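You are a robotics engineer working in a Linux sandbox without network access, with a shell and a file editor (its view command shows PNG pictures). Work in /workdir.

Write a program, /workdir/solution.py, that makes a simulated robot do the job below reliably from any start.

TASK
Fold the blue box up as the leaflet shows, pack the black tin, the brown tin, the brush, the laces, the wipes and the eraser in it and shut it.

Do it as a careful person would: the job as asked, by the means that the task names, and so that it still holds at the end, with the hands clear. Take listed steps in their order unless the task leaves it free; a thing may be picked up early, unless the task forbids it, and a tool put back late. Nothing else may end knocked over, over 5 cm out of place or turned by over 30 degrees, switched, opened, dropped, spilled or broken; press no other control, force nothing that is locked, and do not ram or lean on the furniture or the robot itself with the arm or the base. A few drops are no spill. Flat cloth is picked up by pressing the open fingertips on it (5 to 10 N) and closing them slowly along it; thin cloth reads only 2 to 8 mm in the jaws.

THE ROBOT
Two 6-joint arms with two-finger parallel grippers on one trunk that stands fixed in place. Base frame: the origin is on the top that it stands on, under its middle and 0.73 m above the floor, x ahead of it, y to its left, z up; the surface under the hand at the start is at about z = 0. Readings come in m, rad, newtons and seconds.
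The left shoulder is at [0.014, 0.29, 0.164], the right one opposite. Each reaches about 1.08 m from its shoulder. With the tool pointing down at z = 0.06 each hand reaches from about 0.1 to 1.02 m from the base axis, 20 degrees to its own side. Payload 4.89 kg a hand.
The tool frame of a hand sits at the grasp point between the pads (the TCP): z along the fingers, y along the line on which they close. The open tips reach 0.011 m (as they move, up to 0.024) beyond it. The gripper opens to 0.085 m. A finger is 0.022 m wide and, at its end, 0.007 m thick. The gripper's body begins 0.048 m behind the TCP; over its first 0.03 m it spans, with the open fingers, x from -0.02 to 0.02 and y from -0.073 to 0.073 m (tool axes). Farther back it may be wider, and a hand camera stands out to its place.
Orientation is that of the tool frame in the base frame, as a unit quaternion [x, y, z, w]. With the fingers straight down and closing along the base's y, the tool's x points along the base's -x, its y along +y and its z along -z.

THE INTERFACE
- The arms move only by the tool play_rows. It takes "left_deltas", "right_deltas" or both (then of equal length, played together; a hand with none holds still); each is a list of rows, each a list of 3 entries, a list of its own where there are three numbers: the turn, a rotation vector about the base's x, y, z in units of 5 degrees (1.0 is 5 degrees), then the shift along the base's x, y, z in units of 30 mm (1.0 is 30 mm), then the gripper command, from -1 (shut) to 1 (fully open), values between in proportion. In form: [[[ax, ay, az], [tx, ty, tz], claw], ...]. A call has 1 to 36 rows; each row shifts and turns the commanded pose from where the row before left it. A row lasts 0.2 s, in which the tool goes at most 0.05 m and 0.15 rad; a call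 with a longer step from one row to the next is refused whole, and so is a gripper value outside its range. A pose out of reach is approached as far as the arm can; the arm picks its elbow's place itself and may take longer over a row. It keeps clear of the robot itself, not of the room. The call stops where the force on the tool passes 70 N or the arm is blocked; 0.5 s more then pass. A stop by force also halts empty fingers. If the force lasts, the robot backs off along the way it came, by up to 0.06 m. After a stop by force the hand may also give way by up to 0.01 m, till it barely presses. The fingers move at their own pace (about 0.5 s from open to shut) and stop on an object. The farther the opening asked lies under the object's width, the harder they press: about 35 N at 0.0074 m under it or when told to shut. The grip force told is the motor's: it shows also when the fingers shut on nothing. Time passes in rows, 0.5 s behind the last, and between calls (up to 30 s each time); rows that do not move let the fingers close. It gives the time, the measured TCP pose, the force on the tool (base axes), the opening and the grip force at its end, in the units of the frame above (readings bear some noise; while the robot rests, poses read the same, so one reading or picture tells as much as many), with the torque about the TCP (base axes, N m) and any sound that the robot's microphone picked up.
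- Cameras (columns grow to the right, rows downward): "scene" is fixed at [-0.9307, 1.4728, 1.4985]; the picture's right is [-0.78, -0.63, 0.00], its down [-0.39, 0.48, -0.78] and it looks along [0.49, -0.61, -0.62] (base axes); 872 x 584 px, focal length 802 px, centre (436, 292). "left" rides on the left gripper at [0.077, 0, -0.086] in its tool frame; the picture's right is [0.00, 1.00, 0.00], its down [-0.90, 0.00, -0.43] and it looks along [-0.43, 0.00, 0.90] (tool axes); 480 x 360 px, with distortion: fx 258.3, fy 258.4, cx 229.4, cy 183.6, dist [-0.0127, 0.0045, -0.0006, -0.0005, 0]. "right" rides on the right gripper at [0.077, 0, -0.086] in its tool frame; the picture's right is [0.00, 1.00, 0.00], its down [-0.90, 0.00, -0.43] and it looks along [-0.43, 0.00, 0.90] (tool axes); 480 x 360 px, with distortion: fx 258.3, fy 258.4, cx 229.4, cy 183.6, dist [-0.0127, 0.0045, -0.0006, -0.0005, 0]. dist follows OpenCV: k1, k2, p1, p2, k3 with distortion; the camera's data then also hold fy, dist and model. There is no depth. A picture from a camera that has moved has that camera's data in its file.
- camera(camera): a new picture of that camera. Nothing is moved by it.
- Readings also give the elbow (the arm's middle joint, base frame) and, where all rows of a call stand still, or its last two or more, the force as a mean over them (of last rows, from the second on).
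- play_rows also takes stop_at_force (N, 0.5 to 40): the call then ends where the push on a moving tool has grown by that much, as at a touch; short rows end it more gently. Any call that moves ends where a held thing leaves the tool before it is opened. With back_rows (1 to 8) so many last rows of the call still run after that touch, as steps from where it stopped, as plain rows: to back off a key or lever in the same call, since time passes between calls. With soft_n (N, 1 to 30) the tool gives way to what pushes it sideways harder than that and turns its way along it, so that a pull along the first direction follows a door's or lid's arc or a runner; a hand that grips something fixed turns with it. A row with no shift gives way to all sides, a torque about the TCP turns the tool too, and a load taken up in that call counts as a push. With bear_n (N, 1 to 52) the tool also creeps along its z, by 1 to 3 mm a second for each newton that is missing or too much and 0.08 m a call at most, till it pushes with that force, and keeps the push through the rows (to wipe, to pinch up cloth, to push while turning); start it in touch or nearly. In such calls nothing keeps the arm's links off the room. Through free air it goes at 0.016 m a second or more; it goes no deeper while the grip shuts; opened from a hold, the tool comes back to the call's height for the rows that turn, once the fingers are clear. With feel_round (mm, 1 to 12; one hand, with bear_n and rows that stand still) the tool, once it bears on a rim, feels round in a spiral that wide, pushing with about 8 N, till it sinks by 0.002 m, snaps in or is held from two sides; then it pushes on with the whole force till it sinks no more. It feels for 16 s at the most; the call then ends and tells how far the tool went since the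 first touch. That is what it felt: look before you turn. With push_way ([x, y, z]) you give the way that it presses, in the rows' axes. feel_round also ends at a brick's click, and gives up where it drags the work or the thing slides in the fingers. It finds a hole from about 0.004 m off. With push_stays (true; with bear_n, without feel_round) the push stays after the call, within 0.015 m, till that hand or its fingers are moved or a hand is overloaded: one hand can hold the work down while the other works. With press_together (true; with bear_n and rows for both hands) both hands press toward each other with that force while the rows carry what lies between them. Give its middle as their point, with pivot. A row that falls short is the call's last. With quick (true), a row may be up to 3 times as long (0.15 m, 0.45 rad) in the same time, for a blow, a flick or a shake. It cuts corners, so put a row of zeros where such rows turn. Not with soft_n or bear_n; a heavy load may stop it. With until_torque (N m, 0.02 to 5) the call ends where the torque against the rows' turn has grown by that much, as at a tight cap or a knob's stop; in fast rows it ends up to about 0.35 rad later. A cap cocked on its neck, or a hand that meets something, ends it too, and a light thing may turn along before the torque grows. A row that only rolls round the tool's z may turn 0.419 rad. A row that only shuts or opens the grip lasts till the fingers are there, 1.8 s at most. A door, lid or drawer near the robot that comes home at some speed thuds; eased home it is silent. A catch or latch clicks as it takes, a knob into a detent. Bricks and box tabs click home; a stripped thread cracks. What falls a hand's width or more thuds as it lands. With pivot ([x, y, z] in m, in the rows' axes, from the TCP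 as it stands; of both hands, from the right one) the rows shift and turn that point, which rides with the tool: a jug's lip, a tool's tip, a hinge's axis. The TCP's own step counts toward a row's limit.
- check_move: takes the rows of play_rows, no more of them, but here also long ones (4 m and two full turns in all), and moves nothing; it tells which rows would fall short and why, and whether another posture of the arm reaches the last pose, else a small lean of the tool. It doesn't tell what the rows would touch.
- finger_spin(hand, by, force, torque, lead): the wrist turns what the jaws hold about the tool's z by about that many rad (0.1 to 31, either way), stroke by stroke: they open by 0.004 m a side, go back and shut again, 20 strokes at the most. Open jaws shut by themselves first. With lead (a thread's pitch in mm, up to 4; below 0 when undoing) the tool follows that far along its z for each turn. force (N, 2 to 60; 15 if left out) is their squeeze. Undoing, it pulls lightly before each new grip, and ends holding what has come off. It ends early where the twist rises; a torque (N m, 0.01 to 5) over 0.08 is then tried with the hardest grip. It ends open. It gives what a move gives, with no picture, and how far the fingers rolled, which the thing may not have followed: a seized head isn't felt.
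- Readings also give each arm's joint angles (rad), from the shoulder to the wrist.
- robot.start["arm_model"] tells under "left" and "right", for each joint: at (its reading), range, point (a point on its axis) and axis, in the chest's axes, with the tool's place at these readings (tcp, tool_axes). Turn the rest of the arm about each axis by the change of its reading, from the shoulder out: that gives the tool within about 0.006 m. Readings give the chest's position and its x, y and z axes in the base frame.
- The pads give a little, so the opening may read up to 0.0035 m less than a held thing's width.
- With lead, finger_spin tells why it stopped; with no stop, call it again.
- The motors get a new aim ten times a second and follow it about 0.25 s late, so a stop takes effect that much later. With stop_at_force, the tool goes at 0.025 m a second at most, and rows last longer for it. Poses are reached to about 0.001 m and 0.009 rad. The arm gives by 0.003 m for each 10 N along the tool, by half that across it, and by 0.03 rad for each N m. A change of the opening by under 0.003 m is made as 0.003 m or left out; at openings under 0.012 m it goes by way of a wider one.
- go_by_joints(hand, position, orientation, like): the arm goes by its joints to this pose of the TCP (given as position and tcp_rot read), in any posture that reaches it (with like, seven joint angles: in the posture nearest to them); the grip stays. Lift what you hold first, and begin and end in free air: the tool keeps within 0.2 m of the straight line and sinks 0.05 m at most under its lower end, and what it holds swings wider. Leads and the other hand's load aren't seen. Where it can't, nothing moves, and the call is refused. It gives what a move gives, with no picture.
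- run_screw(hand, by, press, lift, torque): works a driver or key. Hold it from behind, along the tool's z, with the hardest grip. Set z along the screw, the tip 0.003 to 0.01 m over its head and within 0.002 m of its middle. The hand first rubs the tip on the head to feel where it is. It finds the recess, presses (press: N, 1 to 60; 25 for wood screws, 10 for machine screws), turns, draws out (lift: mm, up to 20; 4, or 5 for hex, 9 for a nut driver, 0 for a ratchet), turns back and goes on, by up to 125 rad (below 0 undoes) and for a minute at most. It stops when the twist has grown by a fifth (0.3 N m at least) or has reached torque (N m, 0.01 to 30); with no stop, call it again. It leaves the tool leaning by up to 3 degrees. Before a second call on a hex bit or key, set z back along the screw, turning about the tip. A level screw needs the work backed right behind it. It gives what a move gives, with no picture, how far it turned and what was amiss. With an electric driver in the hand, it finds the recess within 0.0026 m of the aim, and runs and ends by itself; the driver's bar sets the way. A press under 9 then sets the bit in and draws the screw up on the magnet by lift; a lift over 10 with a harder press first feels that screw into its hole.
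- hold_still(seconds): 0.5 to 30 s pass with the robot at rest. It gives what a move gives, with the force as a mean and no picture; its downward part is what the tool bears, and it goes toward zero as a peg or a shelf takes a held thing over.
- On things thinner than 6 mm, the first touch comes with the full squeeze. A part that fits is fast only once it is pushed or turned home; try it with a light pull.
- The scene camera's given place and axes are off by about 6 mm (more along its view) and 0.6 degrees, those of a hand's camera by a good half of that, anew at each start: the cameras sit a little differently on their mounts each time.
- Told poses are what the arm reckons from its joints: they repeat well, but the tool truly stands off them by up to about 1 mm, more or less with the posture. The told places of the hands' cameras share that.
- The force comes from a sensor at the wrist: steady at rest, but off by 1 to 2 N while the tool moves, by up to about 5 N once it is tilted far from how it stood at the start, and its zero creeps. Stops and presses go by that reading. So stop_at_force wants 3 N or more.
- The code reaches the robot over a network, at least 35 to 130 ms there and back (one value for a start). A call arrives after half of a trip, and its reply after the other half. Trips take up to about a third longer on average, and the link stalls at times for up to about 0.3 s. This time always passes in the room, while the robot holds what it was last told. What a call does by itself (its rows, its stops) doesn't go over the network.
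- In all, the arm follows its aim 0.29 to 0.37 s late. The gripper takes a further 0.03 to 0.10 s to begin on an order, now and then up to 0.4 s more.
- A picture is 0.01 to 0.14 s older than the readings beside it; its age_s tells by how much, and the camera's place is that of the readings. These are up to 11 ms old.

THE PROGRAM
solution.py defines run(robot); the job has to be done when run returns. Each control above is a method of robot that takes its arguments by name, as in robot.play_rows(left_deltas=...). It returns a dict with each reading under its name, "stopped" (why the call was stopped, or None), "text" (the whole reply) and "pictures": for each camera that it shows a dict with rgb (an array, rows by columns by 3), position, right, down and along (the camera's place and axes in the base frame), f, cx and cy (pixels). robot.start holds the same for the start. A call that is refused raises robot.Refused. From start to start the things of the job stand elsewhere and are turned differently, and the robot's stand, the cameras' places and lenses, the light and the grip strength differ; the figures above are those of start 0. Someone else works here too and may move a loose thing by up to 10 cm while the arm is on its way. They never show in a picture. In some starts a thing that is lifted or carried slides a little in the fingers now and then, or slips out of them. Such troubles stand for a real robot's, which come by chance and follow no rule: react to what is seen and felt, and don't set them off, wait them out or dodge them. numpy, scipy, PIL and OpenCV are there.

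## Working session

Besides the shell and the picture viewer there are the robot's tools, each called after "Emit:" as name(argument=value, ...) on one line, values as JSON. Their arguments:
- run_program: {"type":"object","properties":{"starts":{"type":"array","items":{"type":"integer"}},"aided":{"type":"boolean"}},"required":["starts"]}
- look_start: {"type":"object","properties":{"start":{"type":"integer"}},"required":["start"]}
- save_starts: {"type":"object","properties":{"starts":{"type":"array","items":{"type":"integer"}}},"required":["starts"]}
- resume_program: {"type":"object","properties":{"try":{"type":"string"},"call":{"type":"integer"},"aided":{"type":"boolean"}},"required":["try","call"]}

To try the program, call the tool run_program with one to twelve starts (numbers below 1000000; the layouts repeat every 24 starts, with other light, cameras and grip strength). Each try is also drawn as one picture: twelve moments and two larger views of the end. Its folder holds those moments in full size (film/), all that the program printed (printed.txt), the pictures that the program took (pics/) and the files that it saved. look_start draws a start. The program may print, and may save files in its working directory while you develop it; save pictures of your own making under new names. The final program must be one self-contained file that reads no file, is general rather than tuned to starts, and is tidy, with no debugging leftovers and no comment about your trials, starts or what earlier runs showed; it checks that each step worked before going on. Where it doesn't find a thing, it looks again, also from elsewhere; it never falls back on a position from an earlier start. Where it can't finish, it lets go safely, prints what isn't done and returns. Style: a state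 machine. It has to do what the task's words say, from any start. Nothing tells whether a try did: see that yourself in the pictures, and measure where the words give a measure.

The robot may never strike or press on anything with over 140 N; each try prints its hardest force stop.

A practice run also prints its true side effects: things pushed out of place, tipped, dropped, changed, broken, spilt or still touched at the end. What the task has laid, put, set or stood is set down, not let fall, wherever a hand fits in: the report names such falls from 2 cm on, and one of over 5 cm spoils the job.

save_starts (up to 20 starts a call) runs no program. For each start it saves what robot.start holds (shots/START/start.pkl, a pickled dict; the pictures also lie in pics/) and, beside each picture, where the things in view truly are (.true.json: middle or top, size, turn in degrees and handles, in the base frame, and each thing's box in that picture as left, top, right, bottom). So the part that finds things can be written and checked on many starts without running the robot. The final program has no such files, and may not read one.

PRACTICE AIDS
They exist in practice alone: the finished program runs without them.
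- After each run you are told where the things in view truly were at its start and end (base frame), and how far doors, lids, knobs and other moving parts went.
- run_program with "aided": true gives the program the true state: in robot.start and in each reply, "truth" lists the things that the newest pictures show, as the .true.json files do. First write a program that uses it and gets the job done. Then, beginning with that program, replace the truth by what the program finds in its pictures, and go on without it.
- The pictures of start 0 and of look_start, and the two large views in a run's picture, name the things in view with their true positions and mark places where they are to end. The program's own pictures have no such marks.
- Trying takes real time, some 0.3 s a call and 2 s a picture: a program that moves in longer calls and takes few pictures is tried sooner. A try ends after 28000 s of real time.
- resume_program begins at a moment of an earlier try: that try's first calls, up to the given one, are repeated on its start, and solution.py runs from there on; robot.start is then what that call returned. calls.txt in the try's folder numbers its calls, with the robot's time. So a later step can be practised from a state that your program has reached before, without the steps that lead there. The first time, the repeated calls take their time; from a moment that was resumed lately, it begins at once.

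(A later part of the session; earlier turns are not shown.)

Emit:
run_program(starts=[0,1,2,3,4,5,7,8,9,10,11,12], aided=true)

```text
start 0: the program ran to its end; ended at 65 s after 42 calls; force stops 0; side effects: none; picture: runs/053_start0/film.png
truly, at the start (base frame, m): blue box middle [0.109, 0.234, 0.002], turned -3.0 degrees; black tin middle [0.142, -0.034, 0.011], turned 91.0 degrees; brown tin middle [0.181, -0.202, 0.011], turned 78.0 degrees; brush middle [0.04, -0.164, 0.012], turned 104.0 degrees; laces middle [0.312, 0.073, 0.009], turned -51.0 degrees; wipes middle [0.165, -0.287, 0.01], turned 71.0 degrees; eraser middle [0.246, -0.071, 0.009], turned 2.0 degrees; leaflet middle [0.596, 0.155, 0.133], turned -93.0 degrees; finished boot middle [0.637, -0.36, 0.045], turned -82.0 degrees; blue box right front ear middle [0.237, 0.115, 0.002], turned to -0.0 degrees (shut 90.0, open 0.0)
truly, at the end (base frame, m): blue box middle [0.109, 0.234, 0.002], turned -3.0 degrees; black tin middle [0.142, -0.034, 0.011], turned 91.0 degrees; blue box inside top [0.109, 0.235, 0.003], turned -3.0 degrees; brown tin middle [0.181, -0.202, 0.011], turned 78.0 degrees; brush middle [0.04, -0.164, 0.012], turned 104.0 degrees; laces middle [0.312, 0.073, 0.009], turned -51.0 degrees; wipes middle [0.165, -0.287, 0.01], turned 71.0 degrees; eraser middle [0.246, -0.071, 0.009], turned 2.0 degrees; blue box inner wall middle [0.101, 0.061, 0.002], turned to -0.0 degrees (shut 90.0, open 0.0); blue box wall top middle [0.102, 0.091, 0.002], turned to -0.0 degrees (shut 90.0, open 0.0); blue box front wall middle [0.104, 0.121, 0.002], turned to -0.0 degrees (shut 90.0, open 0.0); blue box left front ear middle [-0.029, 0.128, 0.002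], turned to -0.0 degrees (shut 90.0, open 0.0); blue box right lid wing middle [0.243, 0.452, 0.002], turned to 0.0 degrees (shut 90.0, open 0.0); blue box right front ear middle [0.237, 0.115, 0.002], turned to -0.0 degrees (shut 90.0, open 0.0); blue box right back ear middle [0.248, 0.34, 0.002], turned to 0.0 degrees (shut 90.0, open 0.0); blue box lid middle [0.12, 0.455, 0.002], turned to 0.0 degrees (shut 90.0, open 0.0)
truly, parts that move: blue box right front ear turns from 90 (shut) to 0 (open) degrees: -0 at the start, -0 to -0 on the way, -0 at the end; blue box right side turns from 90 (shut) to 0 (open) degrees: 0 at the start, 0 to 0 on the way, 0 at the end; blue box right back ear turns from 90 (shut) to 0 (open) degrees: 0 at the start, 0 to 0 on the way, 0 at the end; blue box front wall turns from 90 (shut) to 0 (open) degrees: -0 at the start, -0 to -0 on the way, -0 at the end; blue box wall top turns from 90 (shut) to 0 (open) degrees: -0 at the start, -0 to -0 on the way, -0 at the end; blue box inner wall turns from 90 (shut) to 0 (open) degrees: -0 at the start, -0 to -0 on the way, -0 at the end; blue box left front ear turns from 90 (shut) to 0 (open) degrees: -0 at the start, -0 to -0 on the way, -0 at the end; blue box left side turns from 90 (shut) to 0 (open) degrees: 0 at the start, 0 to 0 on the way, 0 at the end

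start 1: the program ran to its end; ended at 65 s after 42 calls; force stops 0; side effects: none; picture: runs/053_start1/film.png
truly, at the start (base frame, m): blue box middle [0.233, -0.122, 0.002], turned -172.0 degrees; black tin middle [0.279, 0.171, 0.011], turned -30.0 degrees; blue box inside top [0.233, -0.124, 0.003], turned -172.0 degrees; brown tin middle [0.19, 0.247, 0.011], turned 170.0 degrees; brush middle [0.269, 0.328, 0.012], turned 156.0 degrees; laces middle [0.019, 0.128, 0.009], turned 82.0 degrees; wipes middle [0.153, 0.163, 0.01], turned -164.0 degrees; eraser middle [0.381, 0.14, 0.009], turned -50.0 degrees; blue box left front ear middle [0.349, 0.007, 0.002], turned to -0.0 degrees (shut 90.0, open 0.0); blue box left side middle [0.365, -0.104, 0.002], turned to 0.0 degrees (shut 90.0, open 0.0); blue box left back ear middle [0.38, -0.216, 0.002], turned to 0.0 degrees (shut 90.0, open 0.0); blue box front wall middle [0.218, -0.01, 0.002], turned to -0.0 degrees (shut 90.0, open 0.0); blue box wall top middle [0.214, 0.02, 0.002], turned to -0.0 degrees (shut 90.0, open 0.0); blue box inner wall middle [0.21, 0.049, 0.002], turned to -0.0 degrees (shut 90.0, open 0.0); blue box back wall middle [0.248, -0.234, 0.002], turned to -0.0 degrees (shut 90.0, open 0.0)
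truly, at the end (base frame, m): blue box middle [0.233, -0.122, 0.002], turned -172.0 degrees; black tin middle [0.279, 0.171, 0.011], turned -30.0 degrees; blue box inside top [0.233, -0.124, 0.003], turned -172.0 degrees; brown tin middle [0.19, 0.247, 0.011], turned 170.0 degrees; brush middle [0.269, 0.328, 0.012], turned 156.0 degrees; wipes middle [0.153, 0.163, 0.01], turned -164.0 degrees; eraser middle [0.381, 0.14, 0.009], turned -50.0 degrees; blue box inner wall middle [0.21, 0.049, 0.002], turned to -0.0 degrees (shut 90.0, open 0.0); blue box wall top middle [0.214, 0.02, 0.002], turned to -0.0 degrees (shut 90.0, open 0.0); blue box left front ear middle [0.349, 0.007, 0.002], turned to -0.0 degrees (shut 90.0, open 0.0); blue box lid flap middle [0.276, -0.444, 0.002], turned to 0.0 degrees (shut 90.0, open 0.0); blue box front wall middle [0.218, -0.01, 0.002], turned to -0.0 degrees (shut 90.0, open 0.0); blue box lid middle [0.262, -0.341, 0.002], turned to 0.0 degrees (shut 90.0, open 0.0); blue box left lid wing middle [0.384, -0.328, 0.002], turned to 0.0 degrees (shut 90.0, open 0.0); blue box right lid wing middle [0.141, -0.361, 0.002], turned to 0.0 degrees (shut 90.0, open 0.0); blue box back wall middle [0.248, -0.234, 0.002], turned to -0.0 degrees (shut 90.0, open 0.0)
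truly, parts that move: blue box left front ear turns from 90 (shut) to 0 (open) degrees: -0 at the start, -0 to -0 on the way, -0 at the end; blue box left side turns from 90 (shut) to 0 (open) degrees: 0 at the start, 0 to 0 on the way, 0 at the end; blue box left back ear turns from 90 (shut) to 0 (open) degrees: 0 at the start, 0 to 0 on the way, 0 at the end; blue box front wall turns from 90 (shut) to 0 (open) degrees: -0 at the start, -0 to -0 on the way, -0 at the end; blue box wall top turns from 90 (shut) to 0 (open) degrees: -0 at the start, -0 to -0 on the way, -0 at the end; blue box inner wall turns from 90 (shut) to 0 (open) degrees: -0 at the start, -0 to -0 on the way, -0 at the end; blue box back wall turns from 90 (shut) to 0 (open) degrees: -0 at the start, -0 to -0 on the way, -0 at the end; blue box left lid wing turns from 90 (shut) to 0 (open) degrees: 0 at the start, 0 to 0 on the way, 0 at the end

start 2: the program ran to its end; ended at 65 s after 42 calls; force stops 0; side effects: none; picture: runs/053_start2/film.png
truly, at the start (base frame, m): blue box middle [0.181, 0.17, 0.002], turned 0.0 degrees; black tin middle [0.187, -0.179, 0.011], turned -166.0 degrees; blue box inside top [0.181, 0.172, 0.003], turned 0.0 degrees; brown tin middle [0.232, -0.334, 0.011], turned -106.0 degrees; brush middle [0.049, -0.154, 0.012], turned 82.0 degrees; laces middle [0.123, -0.073, 0.009], turned -4.0 degrees; wipes middle [0.337, -0.199, 0.01], turned 3.0 degrees; eraser middle [0.298, -0.104, 0.009], turned 123.0 degrees; finished boot middle [0.637, -0.46, 0.045], turned -82.0 degrees; leaflet middle [0.447, 0.245, 0.133], turned -89.0 degrees; blue box right front ear middle [0.315, 0.059, 0.002], turned to -0.0 degrees (shut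 90.0, open 0.0); blue box right side middle [0.314, 0.171, 0.002], turned to 0.0 degrees (shut 90.0, open 0.0); blue box right back ear middle [0.313, 0.284, 0.002], turned to 0.0 degrees (shut 90.0, open 0.0)
truly, at the end (base frame, m): blue box middle [0.181, 0.17, 0.002], turned 0.0 degrees; black tin middle [0.187, -0.179, 0.011], turned -166.0 degrees; blue box inside top [0.181, 0.172, 0.003], turned 0.0 degrees; brown tin middle [0.232, -0.334, 0.011], turned -106.0 degrees; brush middle [0.049, -0.154, 0.012], turned 82.0 degrees; laces middle [0.123, -0.073, 0.009], turned -4.0 degrees; wipes middle [0.337, -0.199, 0.01], turned 3.0 degrees; eraser middle [0.298, -0.104, 0.009], turned 123.0 degrees; blue box inner wall middle [0.182, -0.002, 0.002], turned to -0.0 degrees (shut 90.0, open 0.0); blue box left front ear middle [0.049, 0.057, 0.002], turned to -0.0 degrees (shut 90.0, open 0.0); blue box wall top middle [0.182, 0.027, 0.002], turned to -0.0 degrees (shut 90.0, open 0.0); blue box front wall middle [0.182, 0.057, 0.002], turned to -0.0 degrees (shut 90.0, open 0.0); leaflet middle [0.447, 0.245, 0.133], turned -89.0 degrees; blue box left side middle [0.048, 0.17, 0.002], turned to 0.0 degrees (shut 90.0, open 0.0); blue box right lid wing middle [0.302, 0.396, 0.002], turned to 0.0 degrees (shut 90.0, open 0.0); blue box right front ear middle [0.315, 0.059, 0.002], turned to -0.0 degrees (shut 90.0, open 0.0)
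truly, parts that move: blue box right front ear turns from 90 (shut) to 0 (open) degrees: -0 at the start, -0 to -0 on the way, -0 at the end; blue box right side turns from 90 (shut) to 0 (open) degrees: 0 at the start, 0 to 0 on the way, 0 at the end; blue box right back ear turns from 90 (shut) to 0 (open) degrees: 0 at the start, 0 to 0 on the way, 0 at the end; blue box left side turns from 90 (shut) to 0 (open) degrees: 0 at the start, 0 to 0 on the way, 0 at the end; blue box front wall turns from 90 (shut) to 0 (open) degrees: -0 at the start, -0 to -0 on the way, -0 at the end; blue box left front ear turns from 90 (shut) to 0 (open) degrees: -0 at the start, -0 to -0 on the way, -0 at the end; blue box wall top turns from 90 (shut) to 0 (open) degrees: -0 at the start, -0 to -0 on the way, -0 at the end; blue box back wall turns from 90 (shut) to 0 (open) degrees: -0 at the start, -0 to -0 on the way, -0 at the end

start 3: the program ran to its end; ended at 68 s after 42 calls; force stops 0; side effects: none; picture: runs/053_start3/film.png
truly, at the start (base frame, m): blue box middle [0.104, 0.184, 0.002], turned -8.0 degrees; black tin middle [0.074, -0.107, 0.011], turned 138.0 degrees; blue box inside top [0.104, 0.185, 0.003], turned -8.0 degrees; brown tin middle [0.043, -0.225, 0.011], turned -31.0 degrees; brush middle [0.239, -0.119, 0.012], turned -162.0 degrees; wipes middle [0.267, -0.026, 0.01], turned -78.0 degrees; leaflet middle [0.462, 0.26, 0.133], turned -98.0 degrees; finished boot middle [0.637, -0.36, 0.045], turned -82.0 degrees; leaflet middle [0.644, -0.78, 0.133], turned -90.0 degrees; blue box right front ear middle [0.22, 0.054, 0.002], turned to -0.0 degrees (shut 90.0, open 0.0); blue box right side middle [0.236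, 0.166, 0.002], turned to 0.0 degrees (shut 90.0, open 0.0)
truly, at the end (base frame, m): blue box middle [0.104, 0.184, 0.002], turned -8.0 degrees; black tin middle [0.074, -0.107, 0.011], turned 138.0 degrees; blue box inside top [0.104, 0.185, 0.003], turned -8.0 degrees; brown tin middle [0.043, -0.225, 0.011], turned -31.0 degrees; brush middle [0.239, -0.119, 0.012], turned -162.0 degrees; laces middle [0.227, -0.233, 0.009], turned 111.0 degrees; wipes middle [0.267, -0.026, 0.01], turned -78.0 degrees; eraser middle [0.341, -0.084, 0.009], turned -124.0 degrees; blue box right front ear middle [0.22, 0.054, 0.002], turned to -0.0 degrees (shut 90.0, open 0.0); blue box inner wall middle [0.08, 0.013, 0.002], turned to -0.0 degrees (shut 90.0, open 0.0); blue box wall top middle [0.084, 0.042, 0.002], turned to -0.0 degrees (shut 90.0, open 0.0); blue box front wall middle [0.088, 0.072, 0.002], turned to -0.0 degrees (shut 90.0, open 0.0); blue box right side middle [0.236, 0.166, 0.002], turned to 0.0 degrees (shut 90.0, open 0.0); leaflet middle [0.462, 0.26, 0.133], turned -98.0 degrees; blue box right lid wing middle [0.255, 0.39, 0.002], turned to 0.0 degrees (shut 90.0, open 0.0); blue box left front ear middle [-0.043, 0.09, 0.002], turned to -0.0 degrees (shut 90.0, open 0.0)
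truly, parts that move: blue box right front ear turns from 90 (shut) to 0 (open) degrees: -0 at the start, -0 to -0 on the way, -0 at the end; blue box right side turns from 90 (shut) to 0 (open) degrees: 0 at the start, 0 to 0 on the way, 0 at the end; blue box right back ear turns from 90 (shut) to 0 (open) degrees: 0 at the start, 0 to 0 on the way, 0 at the end; blue box front wall turns from 90 (shut) to 0 (open) degrees: -0 at the start, -0 to -0 on the way, -0 at the end; blue box wall top turns from 90 (shut) to 0 (open) degrees: -0 at the start, -0 to -0 on the way, -0 at the end; blue box inner wall turns from 90 (shut) to 0 (open) degrees: -0 at the start, -0 to -0 on the way, -0 at the end; blue box back wall turns from 90 (shut) to 0 (open) degrees: -0 at the start, -0 to -0 on the way, -0 at the end; blue box left side turns from 90 (shut) to 0 (open) degrees: 0 at the start, 0 to 0 on the way, 0 at the end

start 4: the program ran to its end; ended at 71 s after 42 calls; force stops 0; side effects: none; picture: runs/053_start4/film.png
truly, at the start (base frame, m): blue box middle [0.128, 0.231, 0.002], turned 14.0 degrees; black tin middle [0.181, -0.053, 0.011], turned -160.0 degrees; brown tin middle [0.355, 0.066, 0.011], turned -156.0 degrees; brush middle [0.09, -0.074, 0.012], turned -78.0 degrees; laces middle [0.026, -0.193, 0.009], turned -35.0 degrees; wipes middle [0.279, -0.067, 0.01], turned -164.0 degrees; eraser middle [0.193, -0.154, 0.009], turned -116.0 degrees; leaflet middle [0.451, 0.359, 0.133], turned -83.0 degrees; finished boot middle [0.637, -0.36, 0.045], turned -82.0 degrees
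truly, at the end (base frame, m): blue box middle [0.128, 0.231, 0.002], turned 14.0 degrees; black tin middle [0.181, -0.053, 0.011], turned -160.0 degrees; blue box inside top [0.127, 0.233, 0.003], turned 14.0 degrees; brown tin middle [0.355, 0.066, 0.011], turned -156.0 degrees; brush middle [0.09, -0.074, 0.012], turned -78.0 degrees; laces middle [0.026, -0.193, 0.009], turned -35.0 degrees; wipes middle [0.279, -0.067, 0.01], turned -164.0 degrees; eraser middle [0.193, -0.154, 0.009], turned -116.0 degrees; blue box inner wall middle [0.17, 0.064, 0.002], turned to -0.0 degrees (shut 90.0, open 0.0); blue box left front ear middle [0.026, 0.09, 0.002], turned to -0.0 degrees (shut 90.0, open 0.0); blue box wall top middle [0.162, 0.093, 0.002], turned to -0.0 degrees (shut 90.0, open 0.0); blue box front wall middle [0.155, 0.122, 0.002], turned to -0.0 degrees (shut 90.0, open 0.0); leaflet middle [0.451, 0.359, 0.133], turned -83.0 degrees; blue box left side middle [-0.001, 0.199, 0.002], turned to 0.0 degrees (shut 90.0, open 0.0); blue box right front ear middle [0.284, 0.154, 0.002], turned to -0.0 degrees (shut 90.0, open 0.0); blue box right back ear middle [0.23, 0.373, 0.002], turned to 0.0 degrees (shut 90.0, open 0.0)
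truly, parts that move: blue box right side turns from 90 (shut) to 0 (open) degrees: 0 at the start, 0 to 0 on the way, 0 at the end; blue box right front ear turns from 90 (shut) to 0 (open) degrees: -0 at the start, -0 to -0 on the way, -0 at the end; blue box front wall turns from 90 (shut) to 0 (open) degrees: -0 at the start, -0 to -0 on the way, -0 at the end; blue box wall top turns from 90 (shut) to 0 (open) degrees: -0 at the start, -0 to -0 on the way, -0 at the end; blue box inner wall turns from 90 (shut) to 0 (open) degrees: -0 at the start, -0 to -0 on the way, -0 at the end; blue box left front ear turns from 90 (shut) to 0 (open) degrees: -0 at the start, -0 to -0 on the way, -0 at the end; blue box left side turns from 90 (shut) to 0 (open) degrees: 0 at the start, 0 to 0 on the way, 0 at the end; blue box back wall turns from 90 (shut) to 0 (open) degrees: -0 at the start, -0 to -0 on the way, -0 at the end

start 5: the program ran to its end; ended at 65 s after 42 calls; force stops 0; side effects: none; picture: runs/053_start5/film.png
truly, at the start (base frame, m): blue box middle [0.155, 0.188, 0.002], turned 5.0 degrees; black tin middle [0.051, -0.129, 0.011], turned 94.0 degrees; blue box inside top [0.155, 0.19, 0.003], turned 5.0 degrees; brown tin middle [0.149, -0.15, 0.011], turned -151.0 degrees; brush middle [0.329, -0.116, 0.012], turned -80.0 degrees; laces middle [0.167, -0.266, 0.009], turned 16.0 degrees; wipes middle [0.053, -0.261, 0.01], turned 86.0 degrees; eraser middle [0.385, -0.269, 0.009], turned -48.0 degrees; finished boot middle [0.637, -0.46, 0.045], turned -82.0 degrees; leaflet middle [0.539, 0.161, 0.133], turned -95.0 degrees; blue box right front ear middle [0.297, 0.087, 0.002], turned to -0.0 degrees (shut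 90.0, open 0.0); blue box right side middle [0.288, 0.199, 0.002], turned to 0.0 degrees (shut 90.0, open 0.0); blue box inner wall middle [0.169, 0.016, 0.002], turned to -0.0 degrees (shut 90.0, open 0.0); blue box wall top middle [0.167, 0.046, 0.002], turned to -0.0 degrees (shut 90.0, open 0.0); blue box front wall middle [0.164, 0.075, 0.002], turned to -0.0 degrees (shut 90.0, open 0.0)
truly, at the end (base frame, m): blue box middle [0.155, 0.188, 0.002], turned 5.0 degrees; black tin middle [0.051, -0.129, 0.011], turned 94.0 degrees; blue box inside top [0.155, 0.19, 0.003], turned 5.0 degrees; brown tin middle [0.149, -0.15, 0.011], turned -151.0 degrees; brush middle [0.329, -0.116, 0.012], turned -80.0 degrees; laces middle [0.167, -0.266, 0.009], turned 16.0 degrees; wipes middle [0.053, -0.261, 0.01], turned 86.0 degrees; eraser middle [0.385, -0.269, 0.009], turned -48.0 degrees; blue box right front ear middle [0.297, 0.087, 0.002], turned to -0.0 degrees (shut 90.0, open 0.0); blue box inner wall middle [0.169, 0.016, 0.002], turned to -0.0 degrees (shut 90.0, open 0.0); blue box wall top middle [0.167, 0.046, 0.002], turned to -0.0 degrees (shut 90.0, open 0.0); blue box front wall middle [0.164, 0.075, 0.002], turned to -0.0 degrees (shut 90.0, open 0.0); blue box right side middle [0.288, 0.199, 0.002], turned to 0.0 degrees (shut 90.0, open 0.0); leaflet middle [0.539, 0.161, 0.133], turned -95.0 degrees; blue box right lid wing middle [0.259, 0.422, 0.002], turned to 0.0 degrees (shut 90.0, open 0.0); blue box right back ear middle [0.279, 0.311, 0.002], turned to 0.0 degrees (shut 90.0, open 0.0)
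truly, parts that move: blue box right front ear turns from 90 (shut) to 0 (open) degrees: -0 at the start, -0 to -0 on the way, -0 at the end; blue box right side turns from 90 (shut) to 0 (open) degrees: 0 at the start, 0 to 0 on the way, 0 at the end; blue box inner wall turns from 90 (shut) to 0 (open) degrees: -0 at the start, -0 to -0 on the way, -0 at the end; blue box wall top turns from 90 (shut) to 0 (open) degrees: -0 at the start, -0 to -0 on the way, -0 at the end; blue box front wall turns from 90 (shut) to 0 (open) degrees: -0 at the start, -0 to -0 on the way, -0 at the end; blue box right back ear turns from 90 (shut) to 0 (open) degrees: 0 at the start, 0 to 0 on the way, 0 at the end; blue box left side turns from 90 (shut) to 0 (open) degrees: 0 at the start, 0 to 0 on the way, 0 at the end; blue box left front ear turns from 90 (shut) to 0 (open) degrees: -0 at the start, -0 to -0 on the way, -0 at the end

start 7: the program ran to its end; ended at 60 s after 42 calls; force stops 0; side effects: none; picture: runs/053_start7/film.png
truly, at the start (base frame, m): blue box middle [0.094, 0.224, 0.002], turned 1.0 degrees; black tin middle [0.036, -0.098, 0.011], turned -100.0 degrees; brown tin middle [0.141, -0.071, 0.011], turned 85.0 degrees; brush middle [0.252, -0.245, 0.012], turned 23.0 degrees; laces middle [0.172, -0.156, 0.009], turned 157.0 degrees; wipes middle [0.233, -0.025, 0.01], turned -105.0 degrees; eraser middle [0.044, -0.2, 0.009], turned 0.0 degrees; leaflet middle [0.481, 0.305, 0.133], turned -90.0 degrees; finished boot middle [0.637, -0.36, 0.045], turned -82.0 degrees
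truly, at the end (base frame, m): blue box middle [0.094, 0.224, 0.002], turned 1.0 degrees; black tin middle [0.036, -0.098, 0.011], turned -100.0 degrees; blue box inside top [0.094, 0.226, 0.003], turned 1.0 degrees; brown tin middle [0.141, -0.071, 0.011], turned 85.0 degrees; brush middle [0.252, -0.245, 0.012], turned 23.0 degrees; laces middle [0.172, -0.156, 0.009], turned 157.0 degrees; wipes middle [0.233, -0.025, 0.01], turned -105.0 degrees; eraser middle [0.044, -0.2, 0.009], turned 0.0 degrees; leaflet middle [0.481, 0.305, 0.133], turned -90.0 degrees; blue box inner wall middle [0.097, 0.052, 0.002], turned to -0.0 degrees (shut 90.0, open 0.0); blue box right lid wing middle [0.213, 0.451, 0.002], turned to 0.0 degrees (shut 90.0, open 0.0); blue box right back ear middle [0.225, 0.339, 0.002], turned to 0.0 degrees (shut 90.0, open 0.0); blue box right front ear middle [0.229, 0.114, 0.002], turned to -0.0 degrees (shut 90.0, open 0.0); blue box wall top middle [0.097, 0.081, 0.002], turned to -0.0 degrees (shut 90.0, open 0.0); blue box front wall middle [0.096, 0.111, 0.002], turned to -0.0 degrees (shut 90.0, open 0.0); blue box right side middle [0.227, 0.227, 0.002], turned to 0.0 degrees (shut 90.0, open 0.0)
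truly, parts that move: blue box right side turns from 90 (shut) to 0 (open) degrees: 0 at the start, 0 to 0 on the way, 0 at the end; blue box right front ear turns from 90 (shut) to 0 (open) degrees: -0 at the start, -0 to -0 on the way, -0 at the end; blue box front wall turns from 90 (shut) to 0 (open) degrees: -0 at the start, -0 to -0 on the way, -0 at the end; blue box wall top turns from 90 (shut) to 0 (open) degrees: -0 at the start, -0 to -0 on the way, -0 at the end; blue box inner wall turns from 90 (shut) to 0 (open) degrees: -0 at the start, -0 to -0 on the way, -0 at the end; blue box left front ear turns from 90 (shut) to 0 (open) degrees: -0 at the start, -0 to -0 on the way, -0 at the end; blue box left side turns from 90 (shut) to 0 (open) degrees: 0 at the start, 0 to 0 on the way, 0 at the end; blue box back wall turns from 90 (shut) to 0 (open) degrees: -0 at the start, -0 to -0 on the way, -0 at the end

start 8: the program ran to its end; ended at 65 s after 42 calls; force stops 0; side effects: none; picture: runs/053_start8/film.png
truly, at the start (base frame, m): blue box middle [0.084, 0.159, 0.002], turned 4.0 degrees; black tin middle [0.221, -0.139, 0.011], turned 114.0 degrees; blue box inside top [0.084, 0.161, 0.003], turned 4.0 degrees; brown tin middle [0.074, -0.104, 0.011], turned -14.0 degrees; brush middle [0.083, -0.211, 0.012], turned 13.0 degrees; laces middle [0.34, -0.191, 0.009], turned -39.0 degrees; wipes middle [0.252, -0.251, 0.01], turned 65.0 degrees; eraser middle [0.171, -0.342, 0.009], turned -129.0 degrees; leaflet middle [0.523, 0.189, 0.133], turned -79.0 degrees; blue box right front ear middle [0.224, 0.055, 0.002], turned to -0.0 degrees (shut 90.0, open 0.0); leaflet middle [0.644, -0.88, 0.133], turned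 -90.0 degrees; blue box right side middle [0.217, 0.167, 0.002], turned to 0.0 degrees (shut 90.0, open 0.0)
truly, at the end (base frame, m): blue box middle [0.084, 0.159, 0.002], turned 4.0 degrees; black tin middle [0.221, -0.139, 0.011], turned 114.0 degrees; blue box inside top [0.084, 0.161, 0.003], turned 4.0 degrees; brown tin middle [0.074, -0.104, 0.011], turned -14.0 degrees; brush middle [0.083, -0.211, 0.012], turned 13.0 degrees; laces middle [0.34, -0.191, 0.009], turned -39.0 degrees; wipes middle [0.252, -0.251, 0.01], turned 65.0 degrees; eraser middle [0.171, -0.342, 0.009], turned -129.0 degrees; blue box inner wall middle [0.095, -0.013, 0.002], turned to -0.0 degrees (shut 90.0, open 0.0); blue box wall top middle [0.093, 0.016, 0.002], turned to -0.0 degrees (shut 90.0, open 0.0); blue box front wall middle [0.091, 0.046, 0.002], turned to -0.0 degrees (shut 90.0, open 0.0); blue box right front ear middle [0.224, 0.055, 0.002], turned to -0.0 degrees (shut 90.0, open 0.0); blue box left front ear middle [-0.041, 0.039, 0.002], turned to -0.0 degrees (shut 90.0, open 0.0); blue box right lid wing middle [0.193, 0.391, 0.002], turned to 0.0 degrees (shut 90.0, open 0.0); blue box right back ear middle [0.21, 0.28, 0.002], turned to 0.0 degrees (shut 90.0, open 0.0); leaflet middle [0.523, 0.189, 0.133], turned -79.0 degrees
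truly, parts that move: blue box right front ear turns from 90 (shut) to 0 (open) degrees: -0 at the start, -0 to -0 on the way, -0 at the end; blue box right side turns from 90 (shut) to 0 (open) degrees: 0 at the start, 0 to 0 on the way, 0 at the end; blue box right back ear turns from 90 (shut) to 0 (open) degrees: 0 at the start, 0 to 0 on the way, 0 at the end; blue box front wall turns from 90 (shut) to 0 (open) degrees: -0 at the start, -0 to -0 on the way, -0 at the end; blue box wall top turns from 90 (shut) to 0 (open) degrees: -0 at the start, -0 to -0 on the way, -0 at the end; blue box back wall turns from 90 (shut) to 0 (open) degrees: -0 at the start, -0 to -0 on the way, -0 at the end; blue box inner wall turns from 90 (shut) to 0 (open) degrees: -0 at the start, -0 to -0 on the way, -0 at the end; blue box left side turns from 90 (shut) to 0 (open) degrees: 0 at the start, 0 to 0 on the way, 0 at the end

start 9: the program ran to its end; ended at 69 s after 42 calls; force stops 0; side effects: none; picture: runs/053_start9/film.png
truly, at the start (base frame, m): blue box middle [0.104, 0.196, 0.002], turned -17.0 degrees; black tin middle [0.115, -0.241, 0.011], turned -121.0 degrees; brown tin middle [0.369, -0.205, 0.011], turned -139.0 degrees; brush middle [0.162, -0.128, 0.012], turned 14.0 degrees; laces middle [0.238, -0.05, 0.009], turned 141.0 degrees; eraser middle [0.255, -0.207, 0.009], turned 85.0 degrees; finished boot middle [0.637, -0.36, 0.045], turned -82.0 degrees; leaflet middle [0.502, 0.264, 0.133], turned -92.0 degrees; leaflet middle [0.644, -0.78, 0.133], turned -90.0 degrees
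truly, at the end (base frame, m): blue box middle [0.104, 0.196, 0.002], turned -17.0 degrees; black tin middle [0.115, -0.241, 0.011], turned -121.0 degrees; blue box inside top [0.104, 0.197, 0.003], turned -17.0 degrees; brown tin middle [0.369, -0.205, 0.011], turned -139.0 degrees; brush middle [0.162, -0.128, 0.012], turned 14.0 degrees; laces middle [0.238, -0.05, 0.009], turned 141.0 degrees; wipes middle [0.36, -0.056, 0.01], turned -73.0 degrees; eraser middle [0.255, -0.207, 0.009], turned 85.0 degrees; blue box right front ear middle [0.199, 0.05, 0.002], turned to -0.0 degrees (shut 90.0, open 0.0); blue box inner wall middle [0.054, 0.031, 0.002], turned to -0.0 degrees (shut 90.0, open 0.0); blue box wall top middle [0.063, 0.059, 0.002], turned to -0.0 degrees (shut 90.0, open 0.0); blue box front wall middle [0.071, 0.087, 0.002], turned to -0.0 degrees (shut 90.0, open 0.0); blue box right side middle [0.231, 0.158, 0.002], turned to 0.0 degrees (shut 90.0, open 0.0); leaflet middle [0.502, 0.264, 0.133], turned -92.0 degrees; blue box right lid wing middle [0.285, 0.376, 0.002], turned to 0.0 degrees (shut 90.0, open 0.0); blue box left front ear middle [-0.056, 0.126, 0.002], turned to -0.0 degrees (shut 90.0, open 0.0)
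truly, parts that move: blue box right back ear turns from 90 (shut) to 0 (open) degrees: 0 at the start, 0 to 0 on the way, 0 at the end; blue box right side turns from 90 (shut) to 0 (open) degrees: 0 at the start, 0 to 0 on the way, 0 at the end; blue box front wall turns from 90 (shut) to 0 (open) degrees: -0 at the start, -0 to -0 on the way, -0 at the end; blue box wall top turns from 90 (shut) to 0 (open) degrees: -0 at the start, -0 to -0 on the way, -0 at the end; blue box right front ear turns from 90 (shut) to 0 (open) degrees: -0 at the start, -0 to -0 on the way, -0 at the end; blue box inner wall turns from 90 (shut) to 0 (open) degrees: -0 at the start, -0 to -0 on the way, -0 at the end; blue box back wall turns from 90 (shut) to 0 (open) degrees: -0 at the start, -0 to -0 on the way, -0 at the end; blue box left side turns from 90 (shut) to 0 (open) degrees: 0 at the start, 0 to 0 on the way, 0 at the end

start 10: the program ran to its end; ended at 64 s after 42 calls; force stops 0; side effects: none; picture: runs/053_start10/film.png
truly, at the start (base frame, m): blue box middle [0.161, 0.227, 0.002], turned -23.0 degrees; black tin middle [0.096, -0.03, 0.011], turned -118.0 degrees; blue box inside top [0.162, 0.228, 0.003], turned -23.0 degrees; brown tin middle [0.286, -0.197, 0.011], turned 37.0 degrees; brush middle [0.087, -0.136, 0.012], turned -178.0 degrees; laces middle [0.223, -0.051, 0.009], turned 98.0 degrees; wipes middle [0.192, -0.148, 0.01], turned 36.0 degrees; eraser middle [0.406, -0.102, 0.009], turned 126.0 degrees; leaflet middle [0.493, 0.163, 0.133], turned -88.0 degrees; finished boot middle [0.637, -0.36, 0.045], turned -82.0 degrees; blue box right back ear middle [0.328, 0.279, 0.002], turned to 0.0 degrees (shut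 90.0, open 0.0); blue box right side middle [0.284, 0.175, 0.002], turned to 0.0 degrees (shut 90.0, open 0.0); blue box right lid wing middle [0.362, 0.386, 0.002], turned to 0.0 degrees (shut 90.0, open 0.0); blue box right front ear middle [0.24, 0.071, 0.002], turned to -0.0 degrees (shut 90.0, open 0.0)
truly, at the end (base frame, m): blue box middle [0.161, 0.227, 0.002], turned -23.0 degrees; black tin middle [0.096, -0.03, 0.011], turned -118.0 degrees; blue box inside top [0.162, 0.228, 0.003], turned -23.0 degrees; brown tin middle [0.286, -0.197, 0.011], turned 37.0 degrees; brush middle [0.087, -0.136, 0.012], turned -178.0 degrees; laces middle [0.223, -0.051, 0.009], turned 98.0 degrees; wipes middle [0.192, -0.148, 0.01], turned 36.0 degrees; eraser middle [0.406, -0.102, 0.009], turned 126.0 degrees; blue box inner wall middle [0.095, 0.068, 0.002], turned to -0.0 degrees (shut 90.0, open 0.0); blue box wall top middle [0.106, 0.095, 0.002], turned to -0.0 degrees (shut 90.0, open 0.0); blue box right front ear middle [0.24, 0.071, 0.002], turned to -0.0 degrees (shut 90.0, open 0.0); blue box front wall middle [0.118, 0.122, 0.002], turned to -0.0 degrees (shut 90.0, open 0.0); blue box left front ear middle [-0.005, 0.175, 0.002], turned to -0.0 degrees (shut 90.0, open 0.0); blue box right lid wing middle [0.362, 0.386, 0.002], turned to 0.0 degrees (shut 90.0, open 0.0); blue box lid middle [0.247, 0.431, 0.002], turned to 0.0 degrees (shut 90.0, open 0.0); blue box lid flap middle [0.287, 0.526, 0.002], turned to 0.0 degrees (shut 90.0, open 0.0)
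truly, parts that move: blue box right back ear turns from 90 (shut) to 0 (open) degrees: 0 at the start, 0 to 0 on the way, 0 at the end; blue box right side turns from 90 (shut) to 0 (open) degrees: 0 at the start, 0 to 0 on the way, 0 at the end; blue box right lid wing turns from 90 (shut) to 0 (open) degrees: 0 at the start, 0 to 0 on the way, 0 at the end; blue box right front ear turns from 90 (shut) to 0 (open) degrees: -0 at the start, -0 to -0 on the way, -0 at the end; blue box front wall turns from 90 (shut) to 0 (open) degrees: -0 at the start, -0 to -0 on the way, -0 at the end; blue box wall top turns from 90 (shut) to 0 (open) degrees: -0 at the start, -0 to -0 on the way, -0 at the end; blue box inner wall turns from 90 (shut) to 0 (open) degrees: -0 at the start, -0 to -0 on the way, -0 at the end; blue box left front ear turns from 90 (shut) to 0 (open) degrees: -0 at the start, -0 to -0 on the way, -0 at the end

start 11: the program ran to its end; ended at 66 s after 42 calls; force stops 0; side effects: none; picture: runs/053_start11/film.png
truly, at the start (base frame, m): blue box middle [0.175, 0.167, 0.002], turned 20.0 degrees; black tin middle [0.406, -0.26, 0.011], turned -58.0 degrees; brown tin middle [0.202, -0.092, 0.011], turned 23.0 degrees; brush middle [0.044, -0.134, 0.012], turned -67.0 degrees; laces middle [0.313, -0.072, 0.009], turned -48.0 degrees; wipes middle [0.212, -0.297, 0.01], turned -91.0 degrees; eraser middle [0.305, -0.168, 0.009], turned 135.0 degrees; leaflet middle [0.579, 0.094, 0.133], turned -77.0 degrees; finished boot middle [0.637, -0.46, 0.045], turned -82.0 degrees; blue box inner wall middle [0.233, 0.004, 0.002], turned to -0.0 degrees (shut 90.0, open 0.0); blue box wall top middle [0.223, 0.032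, 0.002], turned to -0.0 degrees (shut 90.0, open 0.0); blue box front wall middle [0.213, 0.06, 0.002], turned to -0.0 degrees (shut 90.0, open 0.0)
truly, at the end (base frame, m): blue box middle [0.175, 0.167, 0.002], turned 20.0 degrees; black tin middle [0.406, -0.26, 0.011], turned -58.0 degrees; blue box inside top [0.174, 0.168, 0.003], turned 20.0 degrees; brown tin middle [0.202, -0.092, 0.011], turned 23.0 degrees; brush middle [0.044, -0.134, 0.012], turned -67.0 degrees; laces middle [0.313, -0.072, 0.009], turned -48.0 degrees; wipes middle [0.212, -0.297, 0.01], turned -91.0 degrees; eraser middle [0.305, -0.168, 0.009], turned 135.0 degrees; blue box left front ear middle [0.088, 0.015, 0.002], turned to -0.0 degrees (shut 90.0, open 0.0); blue box inner wall middle [0.233, 0.004, 0.002], turned to -0.0 degrees (shut 90.0, open 0.0); blue box wall top middle [0.223, 0.032, 0.002], turned to -0.0 degrees (shut 90.0, open 0.0); blue box left side middle [0.049, 0.121, 0.002], turned to 0.0 degrees (shut 90.0, open 0.0); blue box front wall middle [0.213, 0.06, 0.002], turned to -0.0 degrees (shut 90.0, open 0.0); blue box right lid wing middle [0.213, 0.42, 0.002], turned to 0.0 degrees (shut 90.0, open 0.0); blue box right back ear middle [0.261, 0.318, 0.002], turned to 0.0 degrees (shut 90.0, open 0.0); blue box left back ear middle [0.011, 0.227, 0.002], turned to 0.0 degrees (shut 90.0, open 0.0)
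truly, parts that move: blue box inner wall turns from 90 (shut) to 0 (open) degrees: -0 at the start, -0 to -0 on the way, -0 at the end; blue box wall top turns from 90 (shut) to 0 (open) degrees: -0 at the start, -0 to -0 on the way, -0 at the end; blue box front wall turns from 90 (shut) to 0 (open) degrees: -0 at the start, -0 to -0 on the way, -0 at the end; blue box right side turns from 90 (shut) to 0 (open) degrees: 0 at the start, 0 to 0 on the way, 0 at the end; blue box right front ear turns from 90 (shut) to 0 (open) degrees: -0 at the start, -0 to -0 on the way, -0 at the end; blue box right back ear turns from 90 (shut) to 0 (open) degrees: 0 at the start, 0 to 0 on the way, 0 at the end; blue box left side turns from 90 (shut) to 0 (open) degrees: 0 at the start, 0 to 0 on the way, 0 at the end; blue box back wall turns from 90 (shut) to 0 (open) degrees: -0 at the start, -0 to -0 on the way, -0 at the end

start 12: the program ran to its end; ended at 58 s after 39 calls; force stops 0; side effects: none; picture: runs/053_start12/film.png
truly, at the start (base frame, m): blue box middle [0.153, 0.222, 0.002], turned 10.0 degrees; black tin middle [0.191, -0.249, 0.011], turned 104.0 degrees; blue box inside top [0.152, 0.224, 0.003], turned 10.0 degrees; brown tin middle [0.222, -0.036, 0.011], turned 23.0 degrees; brush middle [0.395, -0.119, 0.012], turned -66.0 degrees; laces middle [0.094, -0.055, 0.009], turned -126.0 degrees; wipes middle [0.321, -0.014, 0.01], turned -115.0 degrees; leaflet middle [0.573, 0.177, 0.133], turned -73.0 degrees; finished boot middle [0.637, -0.41, 0.045], turned -82.0 degrees; blue box right back ear middle [0.264, 0.356, 0.002], turned to 0.0 degrees (shut 90.0, open 0.0); blue box right lid wing middle [0.235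, 0.465, 0.002], turned to 0.0 degrees (shut 90.0, open 0.0); blue box front wall middle [0.172, 0.111, 0.002], turned to -0.0 degrees (shut 90.0, open 0.0); blue box back wall middle [0.133, 0.334, 0.002], turned to -0.0 degrees (shut 90.0, open 0.0); blue box wall top middle [0.177, 0.081, 0.002], turned to -0.0 degrees (shut 90.0, open 0.0)
truly, at the end (base frame, m): blue box middle [0.153, 0.222, 0.002], turned 10.0 degrees; black tin middle [0.191, -0.249, 0.011], turned 104.0 degrees; blue box inside top [0.152, 0.224, 0.003], turned 10.0 degrees; brown tin middle [0.222, -0.036, 0.011], turned 23.0 degrees; brush middle [0.395, -0.119, 0.012], turned -66.0 degrees; laces middle [0.094, -0.055, 0.009], turned -126.0 degrees; wipes middle [0.321, -0.014, 0.01], turned -115.0 degrees; eraser middle [0.181, -0.148, 0.009], turned -83.0 degrees; blue box right front ear middle [0.303, 0.134, 0.002], turned to -0.0 degrees (shut 90.0, open 0.0); blue box inner wall middle [0.182, 0.052, 0.002], turned to -0.0 degrees (shut 90.0, open 0.0); blue box wall top middle [0.177, 0.081, 0.002], turned to -0.0 degrees (shut 90.0, open 0.0); blue box front wall middle [0.172, 0.111, 0.002], turned to -0.0 degrees (shut 90.0, open 0.0); leaflet middle [0.573, 0.177, 0.133], turned -73.0 degrees; blue box right back ear middle [0.264, 0.356, 0.002], turned to 0.0 degrees (shut 90.0, open 0.0); blue box right lid wing middle [0.235, 0.465, 0.002], turned to 0.0 degrees (shut 90.0, open 0.0); blue box right side middle [0.284, 0.245, 0.002], turned to 0.0 degrees (shut 90.0, open 0.0)
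truly, parts that move: blue box right back ear turns from 90 (shut) to 0 (open) degrees: 0 at the start, 0 to 0 on the way, 0 at the end; blue box right lid wing turns from 90 (shut) to 0 (open) degrees: 0 at the start, 0 to 0 on the way, 0 at the end; blue box front wall turns from 90 (shut) to 0 (open) degrees: -0 at the start, -0 to -0 on the way, -0 at the end; blue box back wall turns from 90 (shut) to 0 (open) degrees: -0 at the start, -0 to -0 on the way, -0 at the end; blue box wall top turns from 90 (shut) to 0 (open) degrees: -0 at the start, -0 to -0 on the way, -0 at the end; blue box right front ear turns from 90 (shut) to 0 (open) degrees: -0 at the start, -0 to -0 on the way, -0 at the end; blue box right side turns from 90 (shut) to 0 (open) degrees: 0 at the start, 0 to 0 on the way, 0 at the end; blue box left front ear turns from 90 (shut) to 0 (open) degrees: -0 at the start, -0 to -0 on the way, -0 at the end
laces Place(x=0.094, y=np.float64(-0.055), yaw=np.float64(54.0)) 0 -24 gap 0.00549083400947872
```

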